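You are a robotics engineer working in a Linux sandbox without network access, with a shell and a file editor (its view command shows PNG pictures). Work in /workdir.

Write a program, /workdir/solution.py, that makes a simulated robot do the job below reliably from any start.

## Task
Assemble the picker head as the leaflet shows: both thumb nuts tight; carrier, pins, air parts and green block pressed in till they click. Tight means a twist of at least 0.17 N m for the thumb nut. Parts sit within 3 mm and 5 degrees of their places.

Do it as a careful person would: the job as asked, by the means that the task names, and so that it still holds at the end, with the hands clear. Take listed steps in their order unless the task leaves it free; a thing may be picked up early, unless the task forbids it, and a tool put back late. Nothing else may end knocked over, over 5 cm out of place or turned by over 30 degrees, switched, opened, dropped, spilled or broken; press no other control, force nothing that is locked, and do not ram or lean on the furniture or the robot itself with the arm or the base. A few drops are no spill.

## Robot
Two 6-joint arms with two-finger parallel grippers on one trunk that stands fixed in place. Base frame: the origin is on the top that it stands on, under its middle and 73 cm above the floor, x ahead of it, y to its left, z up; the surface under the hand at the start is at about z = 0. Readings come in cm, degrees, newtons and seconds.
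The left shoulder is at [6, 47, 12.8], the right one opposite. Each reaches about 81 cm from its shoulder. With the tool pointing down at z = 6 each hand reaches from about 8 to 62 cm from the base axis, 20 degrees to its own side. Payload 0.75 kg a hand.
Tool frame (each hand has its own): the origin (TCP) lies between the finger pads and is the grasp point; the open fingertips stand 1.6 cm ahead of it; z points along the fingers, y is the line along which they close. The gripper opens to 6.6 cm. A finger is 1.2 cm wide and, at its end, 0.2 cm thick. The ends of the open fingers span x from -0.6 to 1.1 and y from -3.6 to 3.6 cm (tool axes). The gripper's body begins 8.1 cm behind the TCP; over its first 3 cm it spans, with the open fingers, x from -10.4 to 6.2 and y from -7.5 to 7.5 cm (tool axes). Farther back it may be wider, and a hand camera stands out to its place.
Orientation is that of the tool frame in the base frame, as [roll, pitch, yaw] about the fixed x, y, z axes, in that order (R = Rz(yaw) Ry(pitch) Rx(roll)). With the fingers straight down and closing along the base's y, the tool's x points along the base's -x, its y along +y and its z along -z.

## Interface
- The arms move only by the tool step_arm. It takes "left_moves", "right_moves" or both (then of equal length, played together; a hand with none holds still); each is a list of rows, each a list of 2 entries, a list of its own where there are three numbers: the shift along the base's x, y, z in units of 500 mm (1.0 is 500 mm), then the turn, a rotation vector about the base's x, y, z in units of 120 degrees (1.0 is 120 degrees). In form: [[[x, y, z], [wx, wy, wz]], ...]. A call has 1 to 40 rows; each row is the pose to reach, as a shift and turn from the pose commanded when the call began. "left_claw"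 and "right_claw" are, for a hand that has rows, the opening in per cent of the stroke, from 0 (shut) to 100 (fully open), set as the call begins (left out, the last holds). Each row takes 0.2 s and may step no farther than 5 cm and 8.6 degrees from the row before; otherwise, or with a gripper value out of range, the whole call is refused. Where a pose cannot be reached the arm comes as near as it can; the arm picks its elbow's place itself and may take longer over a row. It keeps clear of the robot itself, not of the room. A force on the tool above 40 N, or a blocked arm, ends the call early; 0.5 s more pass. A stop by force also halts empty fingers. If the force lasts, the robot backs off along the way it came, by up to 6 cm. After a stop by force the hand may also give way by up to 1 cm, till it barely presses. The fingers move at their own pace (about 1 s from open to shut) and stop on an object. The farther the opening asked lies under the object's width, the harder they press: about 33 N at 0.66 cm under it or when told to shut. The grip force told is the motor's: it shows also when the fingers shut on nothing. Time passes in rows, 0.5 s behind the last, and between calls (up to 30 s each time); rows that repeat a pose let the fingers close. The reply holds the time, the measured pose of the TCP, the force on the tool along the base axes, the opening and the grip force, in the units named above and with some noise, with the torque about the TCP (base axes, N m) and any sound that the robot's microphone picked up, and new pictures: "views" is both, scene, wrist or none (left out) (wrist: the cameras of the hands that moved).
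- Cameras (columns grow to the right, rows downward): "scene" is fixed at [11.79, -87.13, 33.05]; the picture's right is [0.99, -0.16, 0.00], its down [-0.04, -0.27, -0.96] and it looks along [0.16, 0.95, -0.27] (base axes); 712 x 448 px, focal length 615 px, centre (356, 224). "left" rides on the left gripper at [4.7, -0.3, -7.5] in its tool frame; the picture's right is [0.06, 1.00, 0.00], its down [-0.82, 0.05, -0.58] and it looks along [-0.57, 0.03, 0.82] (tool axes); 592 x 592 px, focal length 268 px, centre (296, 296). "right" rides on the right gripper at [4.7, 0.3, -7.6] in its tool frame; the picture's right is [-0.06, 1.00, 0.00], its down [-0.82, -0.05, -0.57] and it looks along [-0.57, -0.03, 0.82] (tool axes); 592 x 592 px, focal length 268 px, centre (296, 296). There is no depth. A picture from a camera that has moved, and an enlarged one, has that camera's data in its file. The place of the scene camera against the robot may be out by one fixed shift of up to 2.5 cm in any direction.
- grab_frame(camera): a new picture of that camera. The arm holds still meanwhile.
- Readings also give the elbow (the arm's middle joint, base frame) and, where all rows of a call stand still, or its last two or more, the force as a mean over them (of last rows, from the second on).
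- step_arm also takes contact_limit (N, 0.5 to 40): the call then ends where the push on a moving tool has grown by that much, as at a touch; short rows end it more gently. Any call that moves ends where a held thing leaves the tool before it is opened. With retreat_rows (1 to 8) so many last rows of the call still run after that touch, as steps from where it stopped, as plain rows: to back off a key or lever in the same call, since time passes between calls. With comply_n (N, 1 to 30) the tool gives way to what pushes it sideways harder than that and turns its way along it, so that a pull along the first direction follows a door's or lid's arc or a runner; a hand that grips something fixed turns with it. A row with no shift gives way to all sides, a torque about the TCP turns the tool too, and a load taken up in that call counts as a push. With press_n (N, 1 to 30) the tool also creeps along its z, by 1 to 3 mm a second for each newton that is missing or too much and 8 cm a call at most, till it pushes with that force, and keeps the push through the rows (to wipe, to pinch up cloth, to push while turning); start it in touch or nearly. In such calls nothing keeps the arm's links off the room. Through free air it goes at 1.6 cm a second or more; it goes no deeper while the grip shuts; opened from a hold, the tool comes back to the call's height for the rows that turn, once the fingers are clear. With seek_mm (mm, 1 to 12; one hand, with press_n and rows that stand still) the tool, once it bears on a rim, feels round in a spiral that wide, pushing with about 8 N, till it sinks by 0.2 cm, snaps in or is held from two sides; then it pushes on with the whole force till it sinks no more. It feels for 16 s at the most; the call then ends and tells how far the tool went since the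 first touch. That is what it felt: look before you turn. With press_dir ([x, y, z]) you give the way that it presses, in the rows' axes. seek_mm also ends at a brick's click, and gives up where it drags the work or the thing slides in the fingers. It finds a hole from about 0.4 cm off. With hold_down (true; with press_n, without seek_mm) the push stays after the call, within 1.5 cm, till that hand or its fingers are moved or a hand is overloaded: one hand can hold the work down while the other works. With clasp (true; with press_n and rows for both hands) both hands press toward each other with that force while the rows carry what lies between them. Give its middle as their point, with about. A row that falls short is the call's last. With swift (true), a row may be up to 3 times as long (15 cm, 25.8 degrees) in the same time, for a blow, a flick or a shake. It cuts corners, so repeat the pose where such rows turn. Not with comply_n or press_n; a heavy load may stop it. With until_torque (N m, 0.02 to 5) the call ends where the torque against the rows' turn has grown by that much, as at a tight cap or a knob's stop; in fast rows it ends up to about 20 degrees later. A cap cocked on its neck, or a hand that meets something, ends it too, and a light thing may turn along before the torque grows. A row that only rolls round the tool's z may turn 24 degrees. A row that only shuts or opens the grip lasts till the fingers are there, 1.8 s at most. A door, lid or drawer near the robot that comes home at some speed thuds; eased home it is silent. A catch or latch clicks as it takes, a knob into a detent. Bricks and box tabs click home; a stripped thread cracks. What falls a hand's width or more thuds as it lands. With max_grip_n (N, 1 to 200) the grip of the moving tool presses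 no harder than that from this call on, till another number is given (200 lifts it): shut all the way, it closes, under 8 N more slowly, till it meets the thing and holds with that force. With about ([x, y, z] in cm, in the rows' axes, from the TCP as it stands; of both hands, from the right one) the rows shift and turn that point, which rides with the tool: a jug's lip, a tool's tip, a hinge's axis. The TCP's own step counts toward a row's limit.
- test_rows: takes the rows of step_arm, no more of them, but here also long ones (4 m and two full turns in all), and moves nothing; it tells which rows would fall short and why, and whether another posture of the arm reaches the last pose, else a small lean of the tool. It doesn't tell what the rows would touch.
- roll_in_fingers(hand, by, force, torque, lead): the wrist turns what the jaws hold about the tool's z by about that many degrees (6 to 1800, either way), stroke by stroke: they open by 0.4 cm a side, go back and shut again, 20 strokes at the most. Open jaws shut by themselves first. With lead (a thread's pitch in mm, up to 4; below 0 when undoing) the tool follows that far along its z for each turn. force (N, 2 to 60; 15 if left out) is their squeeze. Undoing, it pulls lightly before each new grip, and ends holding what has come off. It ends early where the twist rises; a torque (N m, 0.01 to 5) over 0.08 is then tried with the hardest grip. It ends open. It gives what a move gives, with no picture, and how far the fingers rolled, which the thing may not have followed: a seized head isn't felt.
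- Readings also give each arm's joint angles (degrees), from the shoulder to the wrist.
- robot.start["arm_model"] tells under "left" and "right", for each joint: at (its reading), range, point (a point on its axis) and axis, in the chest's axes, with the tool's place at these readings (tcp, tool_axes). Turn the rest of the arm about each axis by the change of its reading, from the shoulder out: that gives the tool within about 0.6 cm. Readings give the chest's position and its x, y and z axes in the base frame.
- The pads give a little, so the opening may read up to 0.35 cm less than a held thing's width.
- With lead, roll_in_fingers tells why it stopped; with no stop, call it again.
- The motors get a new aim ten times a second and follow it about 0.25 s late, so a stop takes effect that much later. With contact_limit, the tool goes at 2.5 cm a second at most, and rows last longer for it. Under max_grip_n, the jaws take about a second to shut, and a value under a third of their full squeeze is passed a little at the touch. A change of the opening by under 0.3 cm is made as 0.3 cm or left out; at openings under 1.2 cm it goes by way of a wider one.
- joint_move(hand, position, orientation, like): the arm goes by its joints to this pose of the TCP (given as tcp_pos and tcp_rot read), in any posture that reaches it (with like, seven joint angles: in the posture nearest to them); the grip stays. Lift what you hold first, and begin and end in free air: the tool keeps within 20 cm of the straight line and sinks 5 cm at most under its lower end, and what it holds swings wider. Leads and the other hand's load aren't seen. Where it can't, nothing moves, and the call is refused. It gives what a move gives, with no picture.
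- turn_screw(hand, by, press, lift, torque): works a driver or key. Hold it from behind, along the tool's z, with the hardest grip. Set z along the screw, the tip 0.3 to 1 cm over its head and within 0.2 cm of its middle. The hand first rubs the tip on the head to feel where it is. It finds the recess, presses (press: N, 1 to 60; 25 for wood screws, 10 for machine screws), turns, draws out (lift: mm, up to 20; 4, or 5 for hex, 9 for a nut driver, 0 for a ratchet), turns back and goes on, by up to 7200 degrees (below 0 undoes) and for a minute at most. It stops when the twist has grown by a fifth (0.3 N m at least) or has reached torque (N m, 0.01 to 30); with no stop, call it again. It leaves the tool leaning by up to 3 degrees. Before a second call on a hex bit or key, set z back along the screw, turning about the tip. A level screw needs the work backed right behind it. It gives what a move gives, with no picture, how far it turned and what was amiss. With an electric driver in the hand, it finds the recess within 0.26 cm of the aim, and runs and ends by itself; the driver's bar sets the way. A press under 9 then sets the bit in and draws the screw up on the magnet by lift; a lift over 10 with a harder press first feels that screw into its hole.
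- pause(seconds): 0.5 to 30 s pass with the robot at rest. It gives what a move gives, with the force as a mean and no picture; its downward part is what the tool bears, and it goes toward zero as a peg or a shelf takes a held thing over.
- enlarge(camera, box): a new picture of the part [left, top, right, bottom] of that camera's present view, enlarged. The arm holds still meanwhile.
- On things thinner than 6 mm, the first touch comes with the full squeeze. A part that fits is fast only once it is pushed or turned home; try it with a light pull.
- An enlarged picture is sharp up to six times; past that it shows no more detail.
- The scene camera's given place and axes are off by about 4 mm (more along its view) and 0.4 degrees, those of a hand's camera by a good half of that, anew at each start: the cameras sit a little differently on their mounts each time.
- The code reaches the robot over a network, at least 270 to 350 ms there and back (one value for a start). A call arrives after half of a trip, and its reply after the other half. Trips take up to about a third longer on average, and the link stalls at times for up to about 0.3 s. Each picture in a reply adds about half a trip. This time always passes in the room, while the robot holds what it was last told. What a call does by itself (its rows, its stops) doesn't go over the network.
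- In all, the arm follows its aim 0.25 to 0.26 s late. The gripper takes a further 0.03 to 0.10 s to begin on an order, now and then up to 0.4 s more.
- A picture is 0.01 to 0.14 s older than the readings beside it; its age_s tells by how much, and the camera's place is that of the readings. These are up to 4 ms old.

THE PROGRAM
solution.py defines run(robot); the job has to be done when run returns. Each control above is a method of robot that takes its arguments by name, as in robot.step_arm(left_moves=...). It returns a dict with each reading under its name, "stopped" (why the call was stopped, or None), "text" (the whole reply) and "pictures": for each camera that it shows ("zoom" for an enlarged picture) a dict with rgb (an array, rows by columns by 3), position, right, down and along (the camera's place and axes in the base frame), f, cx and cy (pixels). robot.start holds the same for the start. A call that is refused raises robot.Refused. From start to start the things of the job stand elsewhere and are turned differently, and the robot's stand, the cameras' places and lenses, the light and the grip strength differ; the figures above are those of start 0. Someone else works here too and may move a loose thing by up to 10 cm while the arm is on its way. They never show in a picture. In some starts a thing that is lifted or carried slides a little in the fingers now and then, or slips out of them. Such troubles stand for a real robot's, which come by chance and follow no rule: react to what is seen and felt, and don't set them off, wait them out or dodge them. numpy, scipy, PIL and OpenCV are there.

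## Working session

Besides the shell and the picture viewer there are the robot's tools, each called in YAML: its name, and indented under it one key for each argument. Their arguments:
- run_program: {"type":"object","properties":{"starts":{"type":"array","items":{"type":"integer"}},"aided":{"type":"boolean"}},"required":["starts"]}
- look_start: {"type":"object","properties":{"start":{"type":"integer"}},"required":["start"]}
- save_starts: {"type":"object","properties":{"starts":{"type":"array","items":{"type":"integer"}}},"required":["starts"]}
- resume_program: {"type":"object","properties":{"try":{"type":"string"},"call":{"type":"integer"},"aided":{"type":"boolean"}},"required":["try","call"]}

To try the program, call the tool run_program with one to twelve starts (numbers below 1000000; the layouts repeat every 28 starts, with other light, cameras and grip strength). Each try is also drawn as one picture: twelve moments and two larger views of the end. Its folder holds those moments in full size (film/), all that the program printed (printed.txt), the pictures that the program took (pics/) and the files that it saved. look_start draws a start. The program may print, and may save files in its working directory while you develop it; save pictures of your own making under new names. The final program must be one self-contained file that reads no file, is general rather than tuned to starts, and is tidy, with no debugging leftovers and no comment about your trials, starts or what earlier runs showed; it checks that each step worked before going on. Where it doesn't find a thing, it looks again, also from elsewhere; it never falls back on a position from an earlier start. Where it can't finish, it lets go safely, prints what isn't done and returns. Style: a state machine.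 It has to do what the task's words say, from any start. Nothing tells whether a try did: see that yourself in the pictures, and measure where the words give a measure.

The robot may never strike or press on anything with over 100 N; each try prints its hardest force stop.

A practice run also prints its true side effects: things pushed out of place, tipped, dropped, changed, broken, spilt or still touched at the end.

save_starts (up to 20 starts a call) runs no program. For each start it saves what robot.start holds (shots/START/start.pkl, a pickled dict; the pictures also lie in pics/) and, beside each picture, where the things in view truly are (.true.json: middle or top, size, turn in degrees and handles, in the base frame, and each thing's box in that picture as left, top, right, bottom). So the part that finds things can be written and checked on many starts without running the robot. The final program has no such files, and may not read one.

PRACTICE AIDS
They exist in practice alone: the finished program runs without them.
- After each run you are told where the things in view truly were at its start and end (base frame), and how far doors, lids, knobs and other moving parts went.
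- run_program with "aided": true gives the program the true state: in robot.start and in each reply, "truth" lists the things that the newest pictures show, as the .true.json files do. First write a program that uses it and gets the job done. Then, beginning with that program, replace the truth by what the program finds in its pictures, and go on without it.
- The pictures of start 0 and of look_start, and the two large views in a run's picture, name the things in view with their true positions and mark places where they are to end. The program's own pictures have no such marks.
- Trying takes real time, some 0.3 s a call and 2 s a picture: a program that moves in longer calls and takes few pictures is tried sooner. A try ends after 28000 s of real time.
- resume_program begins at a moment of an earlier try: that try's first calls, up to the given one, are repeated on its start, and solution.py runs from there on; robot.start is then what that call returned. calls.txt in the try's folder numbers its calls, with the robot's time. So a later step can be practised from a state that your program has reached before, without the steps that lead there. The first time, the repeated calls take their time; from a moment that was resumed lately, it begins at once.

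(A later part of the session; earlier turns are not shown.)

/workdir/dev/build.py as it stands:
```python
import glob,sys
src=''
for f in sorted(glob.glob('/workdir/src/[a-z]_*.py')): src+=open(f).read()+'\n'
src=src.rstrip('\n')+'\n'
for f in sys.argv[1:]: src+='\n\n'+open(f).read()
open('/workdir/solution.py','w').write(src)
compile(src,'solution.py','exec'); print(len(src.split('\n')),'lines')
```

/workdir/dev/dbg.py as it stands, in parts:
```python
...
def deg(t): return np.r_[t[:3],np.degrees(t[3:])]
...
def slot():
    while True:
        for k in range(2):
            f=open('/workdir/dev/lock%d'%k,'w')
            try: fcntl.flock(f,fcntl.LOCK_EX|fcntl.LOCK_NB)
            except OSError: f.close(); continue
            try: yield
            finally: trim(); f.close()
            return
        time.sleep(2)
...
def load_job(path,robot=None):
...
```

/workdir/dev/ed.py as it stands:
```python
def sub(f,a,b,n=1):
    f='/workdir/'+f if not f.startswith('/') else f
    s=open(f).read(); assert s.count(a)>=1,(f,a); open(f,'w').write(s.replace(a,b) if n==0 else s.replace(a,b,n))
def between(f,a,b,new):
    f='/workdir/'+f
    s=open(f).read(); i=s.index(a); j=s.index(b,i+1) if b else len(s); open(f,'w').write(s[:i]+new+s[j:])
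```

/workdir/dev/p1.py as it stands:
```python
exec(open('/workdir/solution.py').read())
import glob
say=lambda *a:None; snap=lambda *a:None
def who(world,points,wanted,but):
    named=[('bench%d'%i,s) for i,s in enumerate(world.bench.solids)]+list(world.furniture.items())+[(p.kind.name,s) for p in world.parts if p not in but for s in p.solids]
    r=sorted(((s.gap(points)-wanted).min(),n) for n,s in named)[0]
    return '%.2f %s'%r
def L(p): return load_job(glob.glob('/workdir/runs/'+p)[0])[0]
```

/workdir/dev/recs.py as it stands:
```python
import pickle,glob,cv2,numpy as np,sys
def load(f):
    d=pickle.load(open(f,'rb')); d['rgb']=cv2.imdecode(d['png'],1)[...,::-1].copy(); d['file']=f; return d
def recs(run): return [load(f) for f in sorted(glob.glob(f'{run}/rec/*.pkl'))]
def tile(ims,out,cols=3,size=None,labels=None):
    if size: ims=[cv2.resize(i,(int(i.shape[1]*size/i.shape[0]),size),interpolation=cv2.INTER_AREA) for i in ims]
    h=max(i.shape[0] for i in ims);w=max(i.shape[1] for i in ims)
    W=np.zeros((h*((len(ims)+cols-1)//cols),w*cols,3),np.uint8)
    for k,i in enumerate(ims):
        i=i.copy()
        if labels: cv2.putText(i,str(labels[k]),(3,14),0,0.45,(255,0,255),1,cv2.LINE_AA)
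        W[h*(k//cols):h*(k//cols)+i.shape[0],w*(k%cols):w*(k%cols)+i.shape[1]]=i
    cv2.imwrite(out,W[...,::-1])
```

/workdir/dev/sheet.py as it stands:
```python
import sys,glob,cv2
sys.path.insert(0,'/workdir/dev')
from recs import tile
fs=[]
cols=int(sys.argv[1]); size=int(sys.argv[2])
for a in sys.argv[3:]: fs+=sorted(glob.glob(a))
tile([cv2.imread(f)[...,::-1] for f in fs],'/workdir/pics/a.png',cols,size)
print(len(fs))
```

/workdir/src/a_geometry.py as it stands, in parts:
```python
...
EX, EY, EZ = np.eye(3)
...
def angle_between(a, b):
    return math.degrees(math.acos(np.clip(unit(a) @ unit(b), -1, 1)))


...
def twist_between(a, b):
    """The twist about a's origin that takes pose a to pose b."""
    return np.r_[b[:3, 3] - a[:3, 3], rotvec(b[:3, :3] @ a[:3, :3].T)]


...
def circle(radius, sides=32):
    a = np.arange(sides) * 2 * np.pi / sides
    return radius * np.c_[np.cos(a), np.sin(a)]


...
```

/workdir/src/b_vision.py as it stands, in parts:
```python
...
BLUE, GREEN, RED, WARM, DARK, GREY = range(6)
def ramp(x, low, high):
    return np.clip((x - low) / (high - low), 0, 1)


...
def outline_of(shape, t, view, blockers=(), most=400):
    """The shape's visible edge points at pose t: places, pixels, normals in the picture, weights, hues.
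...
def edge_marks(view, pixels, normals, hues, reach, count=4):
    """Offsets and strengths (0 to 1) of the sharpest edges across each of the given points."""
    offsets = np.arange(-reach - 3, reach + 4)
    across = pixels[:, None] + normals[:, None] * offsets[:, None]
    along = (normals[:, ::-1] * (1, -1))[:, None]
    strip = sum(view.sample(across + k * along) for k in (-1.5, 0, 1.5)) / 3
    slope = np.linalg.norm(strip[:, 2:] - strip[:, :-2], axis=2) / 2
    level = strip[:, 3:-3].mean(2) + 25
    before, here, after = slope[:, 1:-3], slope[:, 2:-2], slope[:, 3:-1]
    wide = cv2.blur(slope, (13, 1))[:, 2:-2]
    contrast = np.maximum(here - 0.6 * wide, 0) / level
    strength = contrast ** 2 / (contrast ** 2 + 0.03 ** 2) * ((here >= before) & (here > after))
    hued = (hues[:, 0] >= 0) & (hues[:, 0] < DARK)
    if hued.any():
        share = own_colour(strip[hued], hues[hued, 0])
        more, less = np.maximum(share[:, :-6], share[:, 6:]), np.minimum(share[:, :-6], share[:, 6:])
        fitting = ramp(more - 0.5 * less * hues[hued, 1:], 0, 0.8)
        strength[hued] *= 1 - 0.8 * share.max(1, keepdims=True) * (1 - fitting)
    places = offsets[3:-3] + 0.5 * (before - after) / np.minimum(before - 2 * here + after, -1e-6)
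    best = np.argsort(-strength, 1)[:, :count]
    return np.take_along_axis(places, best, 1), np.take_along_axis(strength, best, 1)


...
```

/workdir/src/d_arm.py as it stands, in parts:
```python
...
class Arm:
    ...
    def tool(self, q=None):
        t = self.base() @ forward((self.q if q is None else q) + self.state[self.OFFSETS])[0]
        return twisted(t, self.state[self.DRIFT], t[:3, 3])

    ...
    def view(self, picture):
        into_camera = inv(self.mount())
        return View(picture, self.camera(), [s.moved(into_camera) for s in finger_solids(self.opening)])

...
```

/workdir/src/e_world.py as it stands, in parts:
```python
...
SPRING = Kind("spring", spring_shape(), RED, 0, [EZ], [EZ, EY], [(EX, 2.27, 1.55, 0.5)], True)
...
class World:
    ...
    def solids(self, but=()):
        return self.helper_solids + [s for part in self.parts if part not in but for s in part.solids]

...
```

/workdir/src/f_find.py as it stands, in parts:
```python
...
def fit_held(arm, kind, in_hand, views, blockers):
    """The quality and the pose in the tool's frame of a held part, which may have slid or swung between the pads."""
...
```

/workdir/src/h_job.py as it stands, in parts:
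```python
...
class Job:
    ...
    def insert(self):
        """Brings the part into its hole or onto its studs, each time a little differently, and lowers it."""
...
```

```bash
cd /workdir; for s in 0 2 3 5 7 8 9 10; do echo "=== $s"; awk '/CHOOSE/{n++} {print n, $0}' runs/044_start$s/log.txt | awk '$1==7' | cut -d' ' -f2- | grep -E "held|miss|seated|FAILED|INSERT|RELEASE|leg|grip" | sed -E 's/ +/ /g; s/\[ /[/g; s/ \]/]/g; s/cpu.*//' | cut -c1-190 | head -32; done
```

```text
=== 0
 304 666s leg spring left cost 0.4 final 1 pick [-18.92 13.57 2.71] z[0.09 0. -1.] x[1. 0.04 0.09] open 3.8 place [-0. -0.03 10.] z[-0. -0.26 -0.97] x[0. 0.97 -0.26] 
 308 679s leg spring left cost 0.2 final 1 pick [-18.82 13.52 2.86] z[0. -0. -1.] x[1. -0.02 0.] open 3.8 place [-0. -0.03 10.] z[-0. -0.26 -0.97] x[0. 0.97 -0.26] 
 309 683s grip 3.77 -> 3.78 0.2
 313 692s grip 0.00 -> 2.18 33.3
 317 699s held 0.86 change [-0.04 0.03 0.07 -0.88 1.2 -7.21] 
 317 699s miss [-0.07 0.03 7.14 0.88 0.74 -0.] TRUE-est [-0.03 0.07 0.06] tilt 2 yaw -169.0
 320 703s held 0.89 change [-0. 0.01 0. 4.25 0.44 9.8] 
 320 703s miss [-0.02 0.06 4.77 0.75 0.98 0.] TRUE-est [-0.08 0.14 0.13] tilt 2 yaw -169.0
 320 703s INSERT spring 
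 325 714s RELEASE spring 
 327 717s grip 2.94 -> 2.94 0.0
 330 720s seated 0.86 miss [0.07 -0.01 -0.24 -0.59 4.13 0.] TRUE-est [0.1 0.1 -0.] tilt 0 yaw -161.0 
=== 2
 296 617s leg spring right cost 0.3 final 1 pick [-24.69 -2.94 2.67] z[-0.07 0.11 -0.99] x[0.26 -0.96 -0.12] open 3.8 place [0.09 0.15 9.99] z[0.07 0.12 -0.99] x[-0.5 -0.86 -0.14] 
 300 629s leg spring right cost 0.2 final 1 pick [-24.63 -3.24 2.82] z[-0.1 0.3 -0.95] x[0.29 -0.9 -0.32] open 3.8 place [0.09 0.15 9.99] z[0.07 0.12 -0.99] x[-0.5 -0.86 -0.14] 
 301 633s grip 3.77 -> 3.72 0.1
 306 642s grip 0.00 -> 2.16 33.2
 310 649s held 0.64 change [0.1 -0.02 0.01 -0.57 1.95 0.75] 
 310 649s miss [-0.31 -0.19 6.96 -1.08 1.49 -0.] TRUE-est [0.11 0.09 -0.16] tilt 10 yaw 79.0
 314 654s held 0.66 change [-0.01 -0.01 0.01 -0.36 0.86 -1.33] 
 314 654s miss [0.01 0.04 4.37 -0.79 0.64 0.] TRUE-est [0.09 0.06 -0.17] tilt 9 yaw 78.0
 314 654s INSERT spring 
 318 664s RELEASE spring 
 320 667s grip 2.93 -> 2.94 0.0
 323 669s seated 0.53 miss [-0.11 -0.19 2.5 6.96 -1.51 0.] TRUE-est [0. 0. -0.] tilt 0 yaw 76.0 
 327 681s seated 0.66 miss [0.05 -0.05 0.03 1.45 -0.2 -0.] TRUE-est [0. 0. -0.] tilt 0 yaw 76.0 
=== 3
 291 599s leg spring left cost 0.1 final 1 pick [-14.91 12.28 3.45] z[-0.01 0.01 -1.] x[-0.25 0.97 0.01] open 3.8 place [0. -0.33 9.95] z[0. 0. -1.] x[0. 1. 0.] 
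 294 605s leg spring left cost 0.0 final 1 pick [-14.86 12.28 3.49] z[-0. -0.03 -1.] x[-0.35 0.94 -0.02] open 3.8 place [0. -0.33 9.95] z[0. 0. -1.] x[0. 1. 0.] 
 295 609s grip 3.77 -> 3.76 0.0
 299 617s grip 0.00 -> 2.17 32.7
 303 624s held 0.63 change [-0.11 0.02 0.07 -0.75 -6.63 -8.76] 
 303 624s miss [-0.12 0.04 6.79 -6.89 -1.52 0.] TRUE-est [0.02 0.16 0.01] tilt 1 yaw 69.0
 306 627s held 0.66 change [-0.22 0.02 0.4 -0.8 7.94 2.77] 
 306 627s miss [-0.06 -0.22 4.07 7.94 -0.44 0.] TRUE-est [-0.04 0.32 0.43] tilt 8 yaw 68.0
 309 631s held 0.59 change [0.12 -0.05 -0.02 -1.34 3.34 5.83] 
 309 631s miss [0.02 0.14 4.68 2.97 -1.56 0.] TRUE-est [0.08 0.26 0.42] tilt 1 yaw 69.0
 312 634s held 0.63 change [-0.1 0.02 0.01 -0.15 -4.92 1.16] 
 312 634s miss [0.08 -0.07 4.71 -4.97 -0.37 0.] TRUE-est [0.02 0.37 0.39] tilt 4 yaw 69.0
 312 634s INSERT spring 
 317 645s RELEASE spring 
 319 648s grip 2.97 -> 2.96 0.1
 322 650s seated 0.49 miss [0.01 -0.12 2.69 2.18 0.53 -0.] TRUE-est [0. -0.3 3.1] tilt 42 yaw 67.0 
 325 657s seated 0.51 miss [-0.04 0.09 2.04 -1.21 -0.38 -0.] TRUE-est [0. -0.3 3.1] tilt 42 yaw 67.0 
 325 657s FAILED 1 'it sits badly' -> steady
 325 657s FAILED 2 Trouble('no grip takes it to its seat') -> recover
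 327 665s grip 3.76 -> 3.76 0.1
 330 668s seated 0.63 miss [-0.04 0.06 2.03 -1.75 -1.93 -0.] TRUE-est [0. -0.3 3.1] tilt 42 yaw 67.0 
 333 675s seated 0.58 miss [-0. 0.11 1.88 -0.92 -2.16 -0.] TRUE-est [0. -0.3 3.1] tilt 42 yaw 67.0 
 333 675s FAILED 3 'it sits badly' -> steady
 333 675s FAILED 4 Trouble('no grip takes it to its seat') -> recover
 335 683s grip 4.56 -> 4.56 0.1
 337 683s seated 0.64 miss [0.01 0.01 3.36 -1.29 2.24 0.] TRUE-est [0. -0.3 3.1] tilt 42 yaw 67.0 
 340 691s seated 0.59 miss [-0.01 -0.07 2.37 -0.48 -3.92 0.] TRUE-est [0. -0.3 3.1] tilt 42 yaw 67.0 
 340 691s FAILED 5 'it sits badly' -> steady
 340 691s leg spring left cost 13.6 final 1 pick [-0.36 -0. 9.22] z[0. 0.01 -1.] x[0.98 -0.22 -0.] open 3.8 place [0. 0.25 9.97] z[0. 0.07 -1.] x[0. -1. -0.07] 
 343 700s leg spring left cost 0.2 final 1 pick [0.3 -0.38 10.91] z[-0.24 -0.16 -0.96] x[0.91 0.31 -0.28] open 3.8 place [0. 0.33 9.95] z[0. 0. -1.] x[0. -1. 0.] 
 346 706s leg spring left cost 0.3 final 1 pick [0.69 -0.08 10.88] z[-0.3 -0.31 -0.9] x[0.63 0.64 -0.43] open 3.8 place [0. -0.33 9.95] z[0. 0. -1.] x[0. 1. 0.] 
 349 712s leg spring right cost 1.7 final 1 pick [0.13 -1.36 9.71] z[0.15 0.72 -0.68] x[0.14 0.66 0.74] open 3.8 place [0. -0.26 9.97] z[0. 0.5 -0.87] x[0. -0.87 -0.5] 
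=== 5
 323 726s leg spring left cost 2.8 final 1 pick [-20.66 14.95 1.97] z[0.54 0.04 -0.84] x[0.84 0.06 0.54] open 3.8 place [0.17 0.65 9.78] z[-0.21 -0.77 -0.61] x[0.16 0.59 -0.79] 
 323 726s FAILED 1 Trouble('no clear path') -> recover
 325 733s grip 6.60 -> 6.55 0.1
 330 746s leg spring left cost 3.0 final 1 pick [-18.49 15.15 2.22] z[-0.58 -0.03 -0.81] x[0.81 0.04 -0.59] open 3.8 place [0.28 1.04 9.26] z[-0.21 -0.77 -0.61] x[-0.16 -0.59 0.79] 
 334 760s leg spring left cost 3.0 final 1 pick [-18.47 15.1 2.18] z[-0.66 -0.01 -0.75] x[0.75 0.02 -0.66] open 3.8 place [0.28 1.04 9.26] z[-0.21 -0.77 -0.61] x[-0.16 -0.59 0.79] 
 335 764s grip 3.77 -> 3.76 0.0
 339 773s grip 0.00 -> 2.14 33.2
 344 786s held 0.83 change [0. -0.06 0.22 5.71 16.19 -3.03] 
 344 786s miss [0.03 -0.16 6.29 -16.1 2.57 -0.] TRUE-est [-0.03 0.16 0.11] tilt 174 yaw -150.0
 347 790s held 0.81 change [-0.05 0.04 -0.05 7.37 -6.39 -10.49] 
 347 790s miss [-0.05 -0.01 4.56 7.16 -0.87 -0.] TRUE-est [0.05 0.01 0.14] tilt 169 yaw -150.0
 350 794s held 0.80 change [0.05 -0.02 0.03 -3.29 6.23 3.78] 
 350 794s miss [-0.09 -0.13 4.79 -6.26 1.54 -0.] TRUE-est [-0.01 0.13 0.11] tilt 177 yaw -150.0
 353 798s held 0.82 change [-0.03 0.03 -0.05 8.14 -5.45 -10.67] 
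 353 798s miss [0. 0.06 4.68 5.52 -1.07 0.] TRUE-est [-0. 0.04 0.12] tilt 170 yaw -150.0
 353 798s INSERT spring 
 356 806s RELEASE spring 
 358 808s grip 2.94 -> 2.94 0.0
 361 811s seated 0.78 miss [0.12 0.02 -0.32 -0.37 4.02 -0.] TRUE-est [0.1 0. -0.] tilt 180 yaw -147.0 
 365 824s seated 0.86 miss [0.13 0.05 -0.07 -1.83 4.63 -0.] TRUE-est [0.1 0. -0.] tilt 180 yaw -147.0 
=== 7
 455 1026s leg spring left cost 0.2 final 1 pick [-28.37 17.98 2.67] z[-0.08 -0. -1.] x[-1. 0.04 0.08] open 3.8 place [0. -0.33 9.95] z[0. 0. -1.] x[0. 1. 0.] 
 458 1033s leg spring left cost 0.0 final 1 pick [-28.57 17.78 2.67] z[0.05 0.03 -1.] x[-0.95 0.29 -0.04] open 3.8 place [0. -0.33 9.95] z[0. 0. -1.] x[0. 1. 0.] 
 459 1036s grip 3.77 -> 3.77 0.0
 463 1044s grip 0.00 -> 2.13 33.0
 467 1053s held 0.68 change [-0.22 -0.02 0.27 -0.46 1. 6.7] 
 467 1053s miss [-0.05 -0.22 6.92 0.39 -0.82 -0.] TRUE-est [0.05 0.22 0.28] tilt 1 yaw -73.0
 471 1058s held 0.63 change [-0. -0.01 0.01 -0.45 0.05 -2.82] 
 471 1058s miss [0.04 0.09 4.5 0.19 -0.55 0.] TRUE-est [0.06 0.21 0.3] tilt 1 yaw -73.0
 471 1058s INSERT spring 
 474 1066s RELEASE spring 
 476 1068s grip 2.93 -> 2.94 0.0
 479 1071s seated 0.62 miss [0.01 0.27 2.87 -9.53 0.18 0.] TRUE-est [0. -0.1 -0.] tilt 0 yaw -76.0 
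 482 1077s seated 0.75 miss [0.21 0.04 -0.33 -1.23 3.25 0.] TRUE-est [0. -0.1 -0.] tilt 0 yaw -76.0 
 482 1077s FAILED 1 'it sits badly' -> steady
 482 1077s FAILED 2 Trouble('no grip takes it to its seat') -> recover
 484 1086s grip 3.74 -> 3.74 0.0
 487 1088s seated 0.94 miss [0.02 -0.05 -0.13 2.29 0.7 -0.] TRUE-est [0. -0.1 -0.] tilt 0 yaw -76.0 
=== 8
 276 578s leg spring left cost 2.6 final 1 pick [-20.42 3.15 1.74] z[0.66 0.03 -0.75] x[0.75 0.03 0.66] open 3.8 place [0.59 0.16 9.82] z[-0.73 -0.2 -0.66] x[0.63 0.17 -0.75] 
 276 578s FAILED 1 Trouble('no clear path') -> recover
 278 584s grip 6.60 -> 6.54 0.0
 284 602s leg spring left cost 3.0 final 1 pick [-19.91 3.1 2.18] z[0.6 0.04 -0.8] x[-0.8 -0.05 -0.6] open 3.8 place [0.93 0.54 9.26] z[-0.69 -0.4 -0.61] x[-0.53 -0.3 0.79] 
 288 616s leg spring left cost 2.7 final 1 pick [-19.7 3.11 2.29] z[0.51 0.04 -0.86] x[-0.86 -0.07 -0.51] open 3.8 place [0.93 0.54 9.26] z[-0.69 -0.4 -0.61] x[-0.53 -0.3 0.79] 
 289 620s grip 3.77 -> 3.74 0.0
 293 628s grip 0.00 -> 2.13 33.1
 297 637s held 0.85 change [0. -0.03 0.05 8.22 4.47 -5.] 
 297 637s miss [-0.18 -0.02 6.45 -3.37 3.04 -0.] TRUE-est [0.08 0.12 0.05] tilt 7 yaw 75.0
 300 640s held 0.79 change [0.05 -0.04 -0.01 14.45 6.12 -9.87] 
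 300 640s miss [0. -0.01 4.71 -5.2 2.79 0.] TRUE-est [0.1 0.11 -0.01] tilt 12 yaw 76.0
 303 644s held 0.76 change [0.03 0.01 0.03 -3.77 4.02 2.85] 
 303 644s miss [-0.03 0.06 4.65 -1.38 4.12 0.] TRUE-est [0.13 0.14 0.05] tilt 17 yaw 76.0
 306 647s held 0.74 change [0. 0.01 -0.01 0.5 0.07 -1.6] 
 306 647s miss [0.17 -0.05 4.86 0.27 -0.01 0.] TRUE-est [0.13 0.15 0.04] tilt 21 yaw 77.0
 306 647s INSERT spring 
 312 660s push 5 miss [-0.19 -0.11 3.21 -0.3 0.21 0.] F [-1. -3. 7.] TRUE-est [0.09 0.11 -0.01] tilt 21 yaw 77.0
 312 660s RELEASE spring 
 314 663s grip 2.93 -> 2.94 0.0
 317 665s seated 0.63 miss [-0.04 0.12 -0.02 -3.7 0.58 0.] TRUE-est [-0.2 0. 3.] tilt 22 yaw 77.0 
=== 9
 394 911s leg spring left cost 0.1 final 1 pick [-22.07 1.13 2.61] z[-0.01 0. -1.] x[0.06 1. 0.] open 3.8 place [0. -0.33 9.95] z[0. 0. -1.] x[0. 1. 0.] 
 397 917s leg spring left cost 0.1 final 1 pick [-21.99 1.27 2.78] z[-0.06 -0.14 -0.99] x[0.11 0.98 -0.15] open 3.8 place [0. -0.33 9.95] z[0. 0. -1.] x[0. 1. 0.] 
 398 921s grip 3.77 -> 3.76 0.0
 402 930s grip 0.00 -> 0.00 25.9
 402 930s FAILED 1 Trouble('the fingers missed it') -> recover
 404 933s grip 0.80 -> 0.80 0.1
 418 972s leg spring left cost 0.2 final 1 pick [-19.39 -6.49 2.67] z[-0.03 -0.05 -1.] x[-0.47 -0.88 0.05] open 3.8 place [0. -0.33 9.95] z[0. 0. -1.] x[0. 1. 0.] 
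 421 979s leg spring left cost 0.0 final 1 pick [-19.36 -6.61 2.75] z[0.01 0.04 -1.] x[-0.64 -0.77 -0.03] open 3.8 place [0. 0.33 9.95] z[0. 0. -1.] x[0. -1. 0.] 
 422 983s grip 3.77 -> 3.80 0.0
 428 995s grip 0.00 -> 2.15 32.9
 432 1001s held 0.63 change [-0.2 -0.03 0.46 0.28 -9.3 1.46] 
 432 1001s miss [-0.02 0.28 5.88 9.27 -0.4 0.] TRUE-est [0.02 -0.18 0.12] tilt 2 yaw 106.0
 435 1005s held 0.71 change [0.09 0.07 0.08 -1.36 3.45 13.7] 
 435 1005s miss [-0.15 -0.17 4.55 -3.45 -0.32 -0.] TRUE-est [0.05 -0.03 0.25] tilt 11 yaw 106.0
 438 1009s held 0.71 change [-0.05 -0.06 -0.04 -2.05 4.14 8.43] 
 438 1009s miss [0.05 0.02 4.67 -4.06 1.58 0.] TRUE-est [-0.05 -0.12 0.23] tilt 7 yaw 106.0
 441 1012s held 0.67 change [-0.01 -0.02 0.01 0.42 -0.14 2.78] 
 441 1012s miss [0.05 0.01 4.67 0.23 -0.55 0.] TRUE-est [-0.05 -0.11 0.23] tilt 3 yaw 106.0
 441 1012s INSERT spring 
 445 1022s RELEASE spring 
 447 1025s grip 2.95 -> 2.94 0.0
 450 1028s seated 0.64 miss [0.01 -0.2 2.91 7.96 0.34 0.] TRUE-est [0. 0. -0.] tilt 0 yaw 105.0 
 453 1035s seated 0.70 miss [-0. 0. 0.03 0.97 -1.71 -0.] TRUE-est [0. 0. -0.] tilt 0 yaw 105.0 
=== 10
 473 1030s leg spring left cost 0.2 final 1 pick [-24.62 12.82 2.72] z[0.01 -0.01 -1.] x[-0.34 0.94 -0.02] open 3.8 place [0. -0.33 9.95] z[0. 0. -1.] x[0. 1. 0.] 
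 476 1037s FAILED 1 'it is not where it was' -> search
 481 1054s leg spring left cost 0.1 final 1 pick [-27.08 7.69 2.68] z[0.04 -0.01 -1.] x[0.81 0.58 0.03] open 3.8 place [0. -0.33 9.95] z[0. 0. -1.] x[0. 1. 0.] 
 484 1060s leg spring left cost 0.0 final 1 pick [-27.06 7.68 2.71] z[0.02 -0.01 -1.] x[0.76 0.65 0.01] open 3.8 place [0. 0.33 9.95] z[0. 0. -1.] x[0. -1. 0.] 
 485 1064s grip 3.77 -> 3.78 0.1
 490 1074s grip 0.00 -> 2.14 32.9
 494 1085s held 0.63 change [-0.12 -0.01 -0.03 -0.63 -6.18 4.11] 
 494 1085s miss [-0.07 0.18 6.89 6.1 0.3 0.] TRUE-est [-0.03 -0.08 0.01] tilt 1 yaw 136.0
 497 1089s held 0.75 change [-0.17 0. 0.27 -0.07 5.74 9.06] 
 497 1089s miss [-0.02 0.18 4.34 -5.71 -0.14 -0.] TRUE-est [0.02 -0.18 0.26] tilt 6 yaw 136.0
 500 1093s held 0.71 change [-0. -0. 0.01 -0.22 -0.09 3.53] 
 500 1093s miss [0.04 -0.05 4.5 0.27 0.27 0.] TRUE-est [-0.04 -0.25 0.2] tilt 1 yaw 136.0
 500 1093s INSERT spring 
 504 1102s RELEASE spring 
 506 1105s grip 2.94 -> 2.94 0.0
 509 1108s seated 0.61 miss [-0.03 -0.27 2.86 9.83 -0.8 -0.] TRUE-est [0. -0.1 -0.] tilt 0 yaw 139.0 
 512 1115s seated 0.66 miss [0.01 -0.06 0.05 0.42 0.1 -0.] TRUE-est [0. -0.1 -0.] tilt 0 yaw 139.0 
```

```bash
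cd /workdir; ls runs/044_start3/dbg | awk -F_ '$1>=290 && $1<=326'; ls runs/044_start3/pics | sed -n 1,6p; python dev/sheet.py 4 400 'runs/044_start3/dbg/030[369]*held*' 'runs/044_start3/dbg/032[25]*seated*' 'runs/044_start8/dbg/030[06]*held*' 'runs/044_start8/dbg/0317*seated*' 'runs/044_start7/dbg/047[19]*' 'runs/044_start7/dbg/0482*seated*' 'runs/044_start0/dbg/0330*seated*'
```

```text
0291_035_seated.jpg
0294_036_rec.jpg
0303_037_held.jpg
0306_038_held.jpg
0309_039_held.jpg
0312_040_held.jpg
0322_041_seated.jpg
0325_042_seated.jpg
000_left.json
000_left.png
000_right.json
000_right.png
000_scene.json
000_scene.png
12
```

View /workdir/pics/a.png

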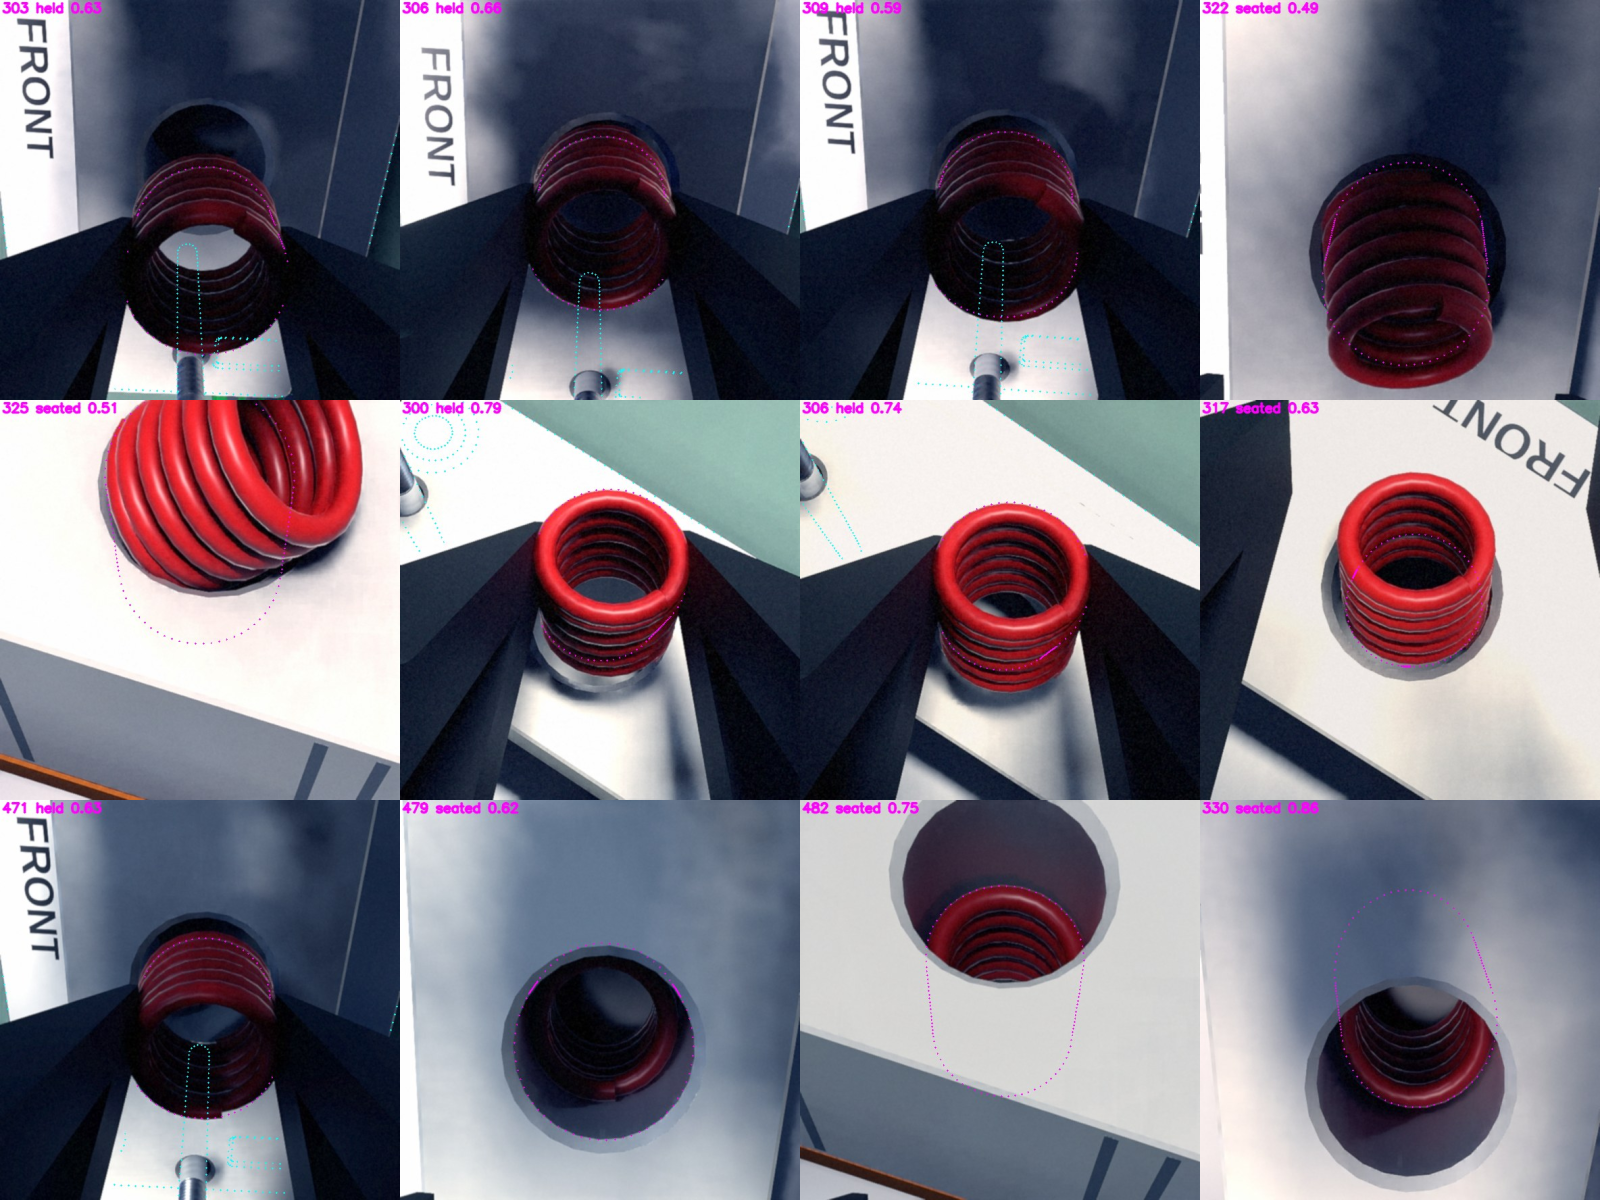

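```bash
cd /workdir; ls runs/044_start3/pics | awk -F_ '$1>=300 && $1<=326' | tr '\n' ' '; ls runs/044_start3/pics | wc -l; ls runs/044_start3/st | tr '\n' ' '; cat runs/044_start3/pics/$(ls runs/044_start3/pics | grep zoom.json | head -1); grep -n "enlarge" runs/044_start3/calls.txt | sed -n 60,64p; cat dev/recs.py | head -40; du -sh runs; df -h . | tail -1
```

```text
306_left.json 306_left.png 307_zoom.json 307_zoom.png 310_left.json 310_left.png 311_zoom.json 311_zoom.png 313_left.json 313_left.png 314_zoom.json 314_zoom.png 319_left.json 319_left.png 320_zoom.json 320_zoom.png 322_left.json 322_left.png 323_zoom.json 323_zoom.png 358
0060_choose.pkl 0063_grasp.pkl 0082_grasp.pkl 0094_insert.pkl 0105_verify.pkl 0107_choose.pkl 0111_grasp.pkl 0123_insert.pkl 0136_verify.pkl 0138_choose.pkl 0141_grasp.pkl 0153_insert.pkl 0164_verify.pkl 0166_choose.pkl 0170_grasp.pkl 0183_insert.pkl 0191_verify.pkl 0193_choose.pkl 0196_grasp.pkl 0208_insert.pkl 0224_verify.pkl 0226_choose.pkl 0229_grasp.pkl 0241_insert.pkl 0264_recover.pkl 0274_insert.pkl 0289_verify.pkl 0291_choose.pkl 0294_grasp.pkl 0312_insert.pkl 0320_verify.pkl 0325_recover.pkl 0328_verify.pkl 0333_recover.pkl 0335_verify.pkl 0357_grasp.pkl 0364_recover.pkl 0367_verify.pkl 0373_recover.pkl 0375_verify.pkl 0384_grasp.pkl 0396_insert.pkl 0406_verify.pkl 0408_choose.pkl 0408_recover.pkl 0410_search.pkl 0418_grasp.pkl 0425_recover.pkl 0428_recover.pkl 0431_recover.pkl 0434_recover.pkl 0437_recover.pkl 0440_recover.pkl 0443_recover.pkl 0446_recover.pkl 0449_recover.pkl 0452_recover.pkl 0455_recover.pkl 0466_finish.pkl {"position": [29.45, -0.77, 25.19], "right": [0.5309, 0.8473, -0.0124], "down": [0.8187, -0.509, 0.266], "along": [0.2191, -0.1513, -0.9639], "f": 1190.7, "cx": 311.6, "cy": 498.5, "age_s": 0.051}381:381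 802.2 s enlarge
384:384 808.0 s enlarge
393:393 825.3 s enlarge
396:396 829.0 s enlarge
408:408 849.7 s enlarge
import pickle,glob,cv2,numpy as np,sys
def load(f):
    d=pickle.load(open(f,'rb')); d['rgb']=cv2.imdecode(d['png'],1)[...,::-1].copy(); d['file']=f; return d
def recs(run): return [load(f) for f in sorted(glob.glob(f'{run}/rec/*.pkl'))]
def tile(ims,out,cols=3,size=None,labels=None):
    if size: ims=[cv2.resize(i,(int(i.shape[1]*size/i.shape[0]),size),interpolation=cv2.INTER_AREA) for i in ims]
    h=max(i.shape[0] for i in ims);w=max(i.shape[1] for i in ims)
    W=np.zeros((h*((len(ims)+cols-1)//cols),w*cols,3),np.uint8)
    for k,i in enumerate(ims):
        i=i.copy()
        if labels: cv2.putText(i,str(labels[k]),(3,14),0,0.45,(255,0,255),1,cv2.LINE_AA)
        W[h*(k//cols):h*(k//cols)+i.shape[0],w*(k%cols):w*(k%cols)+i.shape[1]]=i
    cv2.imwrite(out,W[...,::-1])
5.3G	runs
/dev/vda        252G  6.9G   75G   9% /
```

```bash
cd /workdir; sed -n 300,326p runs/044_start3/calls.txt | tr '\n' ';'; echo; ls runs/044_start3/pics | grep png | tail -8 | tr '\n' ' '; tail -3 runs/044_start3/calls.txt; grep -cE "enlarge|grab" runs/044_start3/calls.txt
```

```text
300 619.8 s step_arm;301 623.8 s step_arm;302 624.1 s grab_frame;303 624.6 s enlarge;304 627.3 s step_arm;305 627.6 s grab_frame;306 628.1 s enlarge;307 630.7 s step_arm;308 631.0 s grab_frame;309 631.6 s enlarge;310 633.9 s step_arm;311 634.2 s grab_frame;312 634.7 s enlarge;313 637.7 s step_arm;314 639.6 s step_arm;315 641.4 s step_arm;316 643.5 s step_arm;317 645.2 s step_arm;318 646.5 s step_arm;319 647.7 s step_arm;320 650.4 s step_arm;321 651.0 s grab_frame;322 651.5 s enlarge;323 657.4 s step_arm;324 657.7 s grab_frame;325 658.2 s enlarge;326 663.5 s step_arm;
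496_left.png 497_zoom.png 499_left.png 500_zoom.png 502_left.png 503_zoom.png 505_left.png 506_zoom.png 466 937.1 s step_arm
467 946.2 s step_arm
468 947.3 s step_arm
176
```

```bash
cd /workdir; cat >> dev/p1.py <<'E'
import json
def pic(run,call):
    d='/workdir/runs/'+run
    cs=[int(l.split()[0]) for l in open(d+'/calls.txt') if 'enlarge' in l or 'grab' in l]
    fs=sorted([f for f in glob.glob(d+'/pics/*.png') if not f.split('/')[-1].startswith('000')],key=lambda f:int(f.split('/')[-1].split('_')[0]))
    f=fs[cs.index(call)]; p=json.load(open(f[:-3]+'json')); p['rgb']=cv2.imread(f)[...,::-1]; return p
def over(view,items,label='',gamma=0.6,blockers=()):
    im=(255*(view.smooth/64/255.)**gamma).astype(np.uint8).copy()
    cols=[(255,0,255),(0,255,255),(255,255,0),(255,60,60)]
    for k,(sh,t) in enumerate(items):
        for u,v in outline_of(sh,t,view,blockers,300)[1]:
            cv2.circle(im,(int(round(u*8)),int(round(v*8))),9,cols[k%4],-1,cv2.LINE_8,3)
    cv2.putText(im,label,(3,22),0,0.75,(0,255,0),2,cv2.LINE_AA); return im
import sys; sys.path.insert(0,'/workdir/dev')
from recs import tile
def snaps(run,state): return sorted(glob.glob('/workdir/runs/%s/st/*_%s.pkl'%(run,state)))
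E
python dev/build.py dev/dbg.py
cat > dev/q1.py <<'E'
exec(open('/workdir/dev/p1.py').read())
ims=[]
for s in (0,2,3,4,5,6,7,8,9,10):
    run='044_start%d'%s
    for f in snaps(run,'insert'):
        j=load_job(f)[0]
        if j.seat.kind is SPRING: break
    call=int(f.split('/')[-1][:4]); v=j.arm.view(pic(run,call))
    sc,t=fit_held(j.arm,SPRING,j.in_hand,[v],j.world.solids([j.part]))
    T=j.arm.tool()
    print(s,call,'%.2f'%sc,deg(twist_between(T@j.in_hand,T@t)),'tilt %.0f'%angle_between((T@t)[:3,2],EZ))
    ims.append(over(v,[(SPRING.shape,T@j.in_hand),(SPRING.shape,T@t)],'%d %.2f'%(s,sc)))
tile(ims,'/workdir/pics/a.png',4,400)
E
python - <<'E'
import sys; sys.path.insert(0,'/workdir/dev')
from ed import *
sub('/workdir/src/b_vision.py',"""        fitting = ramp(more - 0.5 * less * hues[hued, 1:], 0, 0.8)
        strength[hued] *= 1 - 0.8 * share.max(1, keepdims=True) * (1 - fitting)""","""        rare = hues[hued, :1] == RED
        fitting = ramp(more - (0.5 + 0.5 * rare) * less * hues[hued, 1:], 0, 0.8)
        strength[hued] *= 1 - (0.8 + 0.15 * rare) * share.max(1, keepdims=True) * (1 - fitting)""")
E
python dev/build.py dev/dbg.py; python dev/q1.py
```

```text
2696 lines
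2697 lines
0 320 0.86 [ 0.01 -0.01 -0.01  1.45  0.42  4.56] tilt 3
2 314 0.66 [ 0.03  0.02 -0.04 -0.62  1.65 -1.79] tilt 3
3 312 0.69 [ 0.03  0.14  0.16  6.72  0.5  -6.41] tilt 2
4 367 0.68 [ 0.01 -0.13  0.13 -6.04 -0.39  6.52] tilt 6
5 353 0.79 [ 0.    0.02  0.    2.61 -0.87  2.95] tilt 8
6 330 0.84 [-0.01 -0.02 -0.04  1.32 -0.06 -1.03] tilt 1
7 471 0.75 [ 0.    0.17  0.22  0.82  0.52 -4.34] tilt 1
8 306 0.93 [  0.13   0.13   0.15  10.59 -12.64   8.51] tilt 163
9 441 0.66 [ 0.02 -0.02  0.01 -2.22 -1.1   8.36] tilt 3
10 500 0.66 [ 0.03 -0.04  0.03 -2.39 -2.12 -8.79] tilt 3
```

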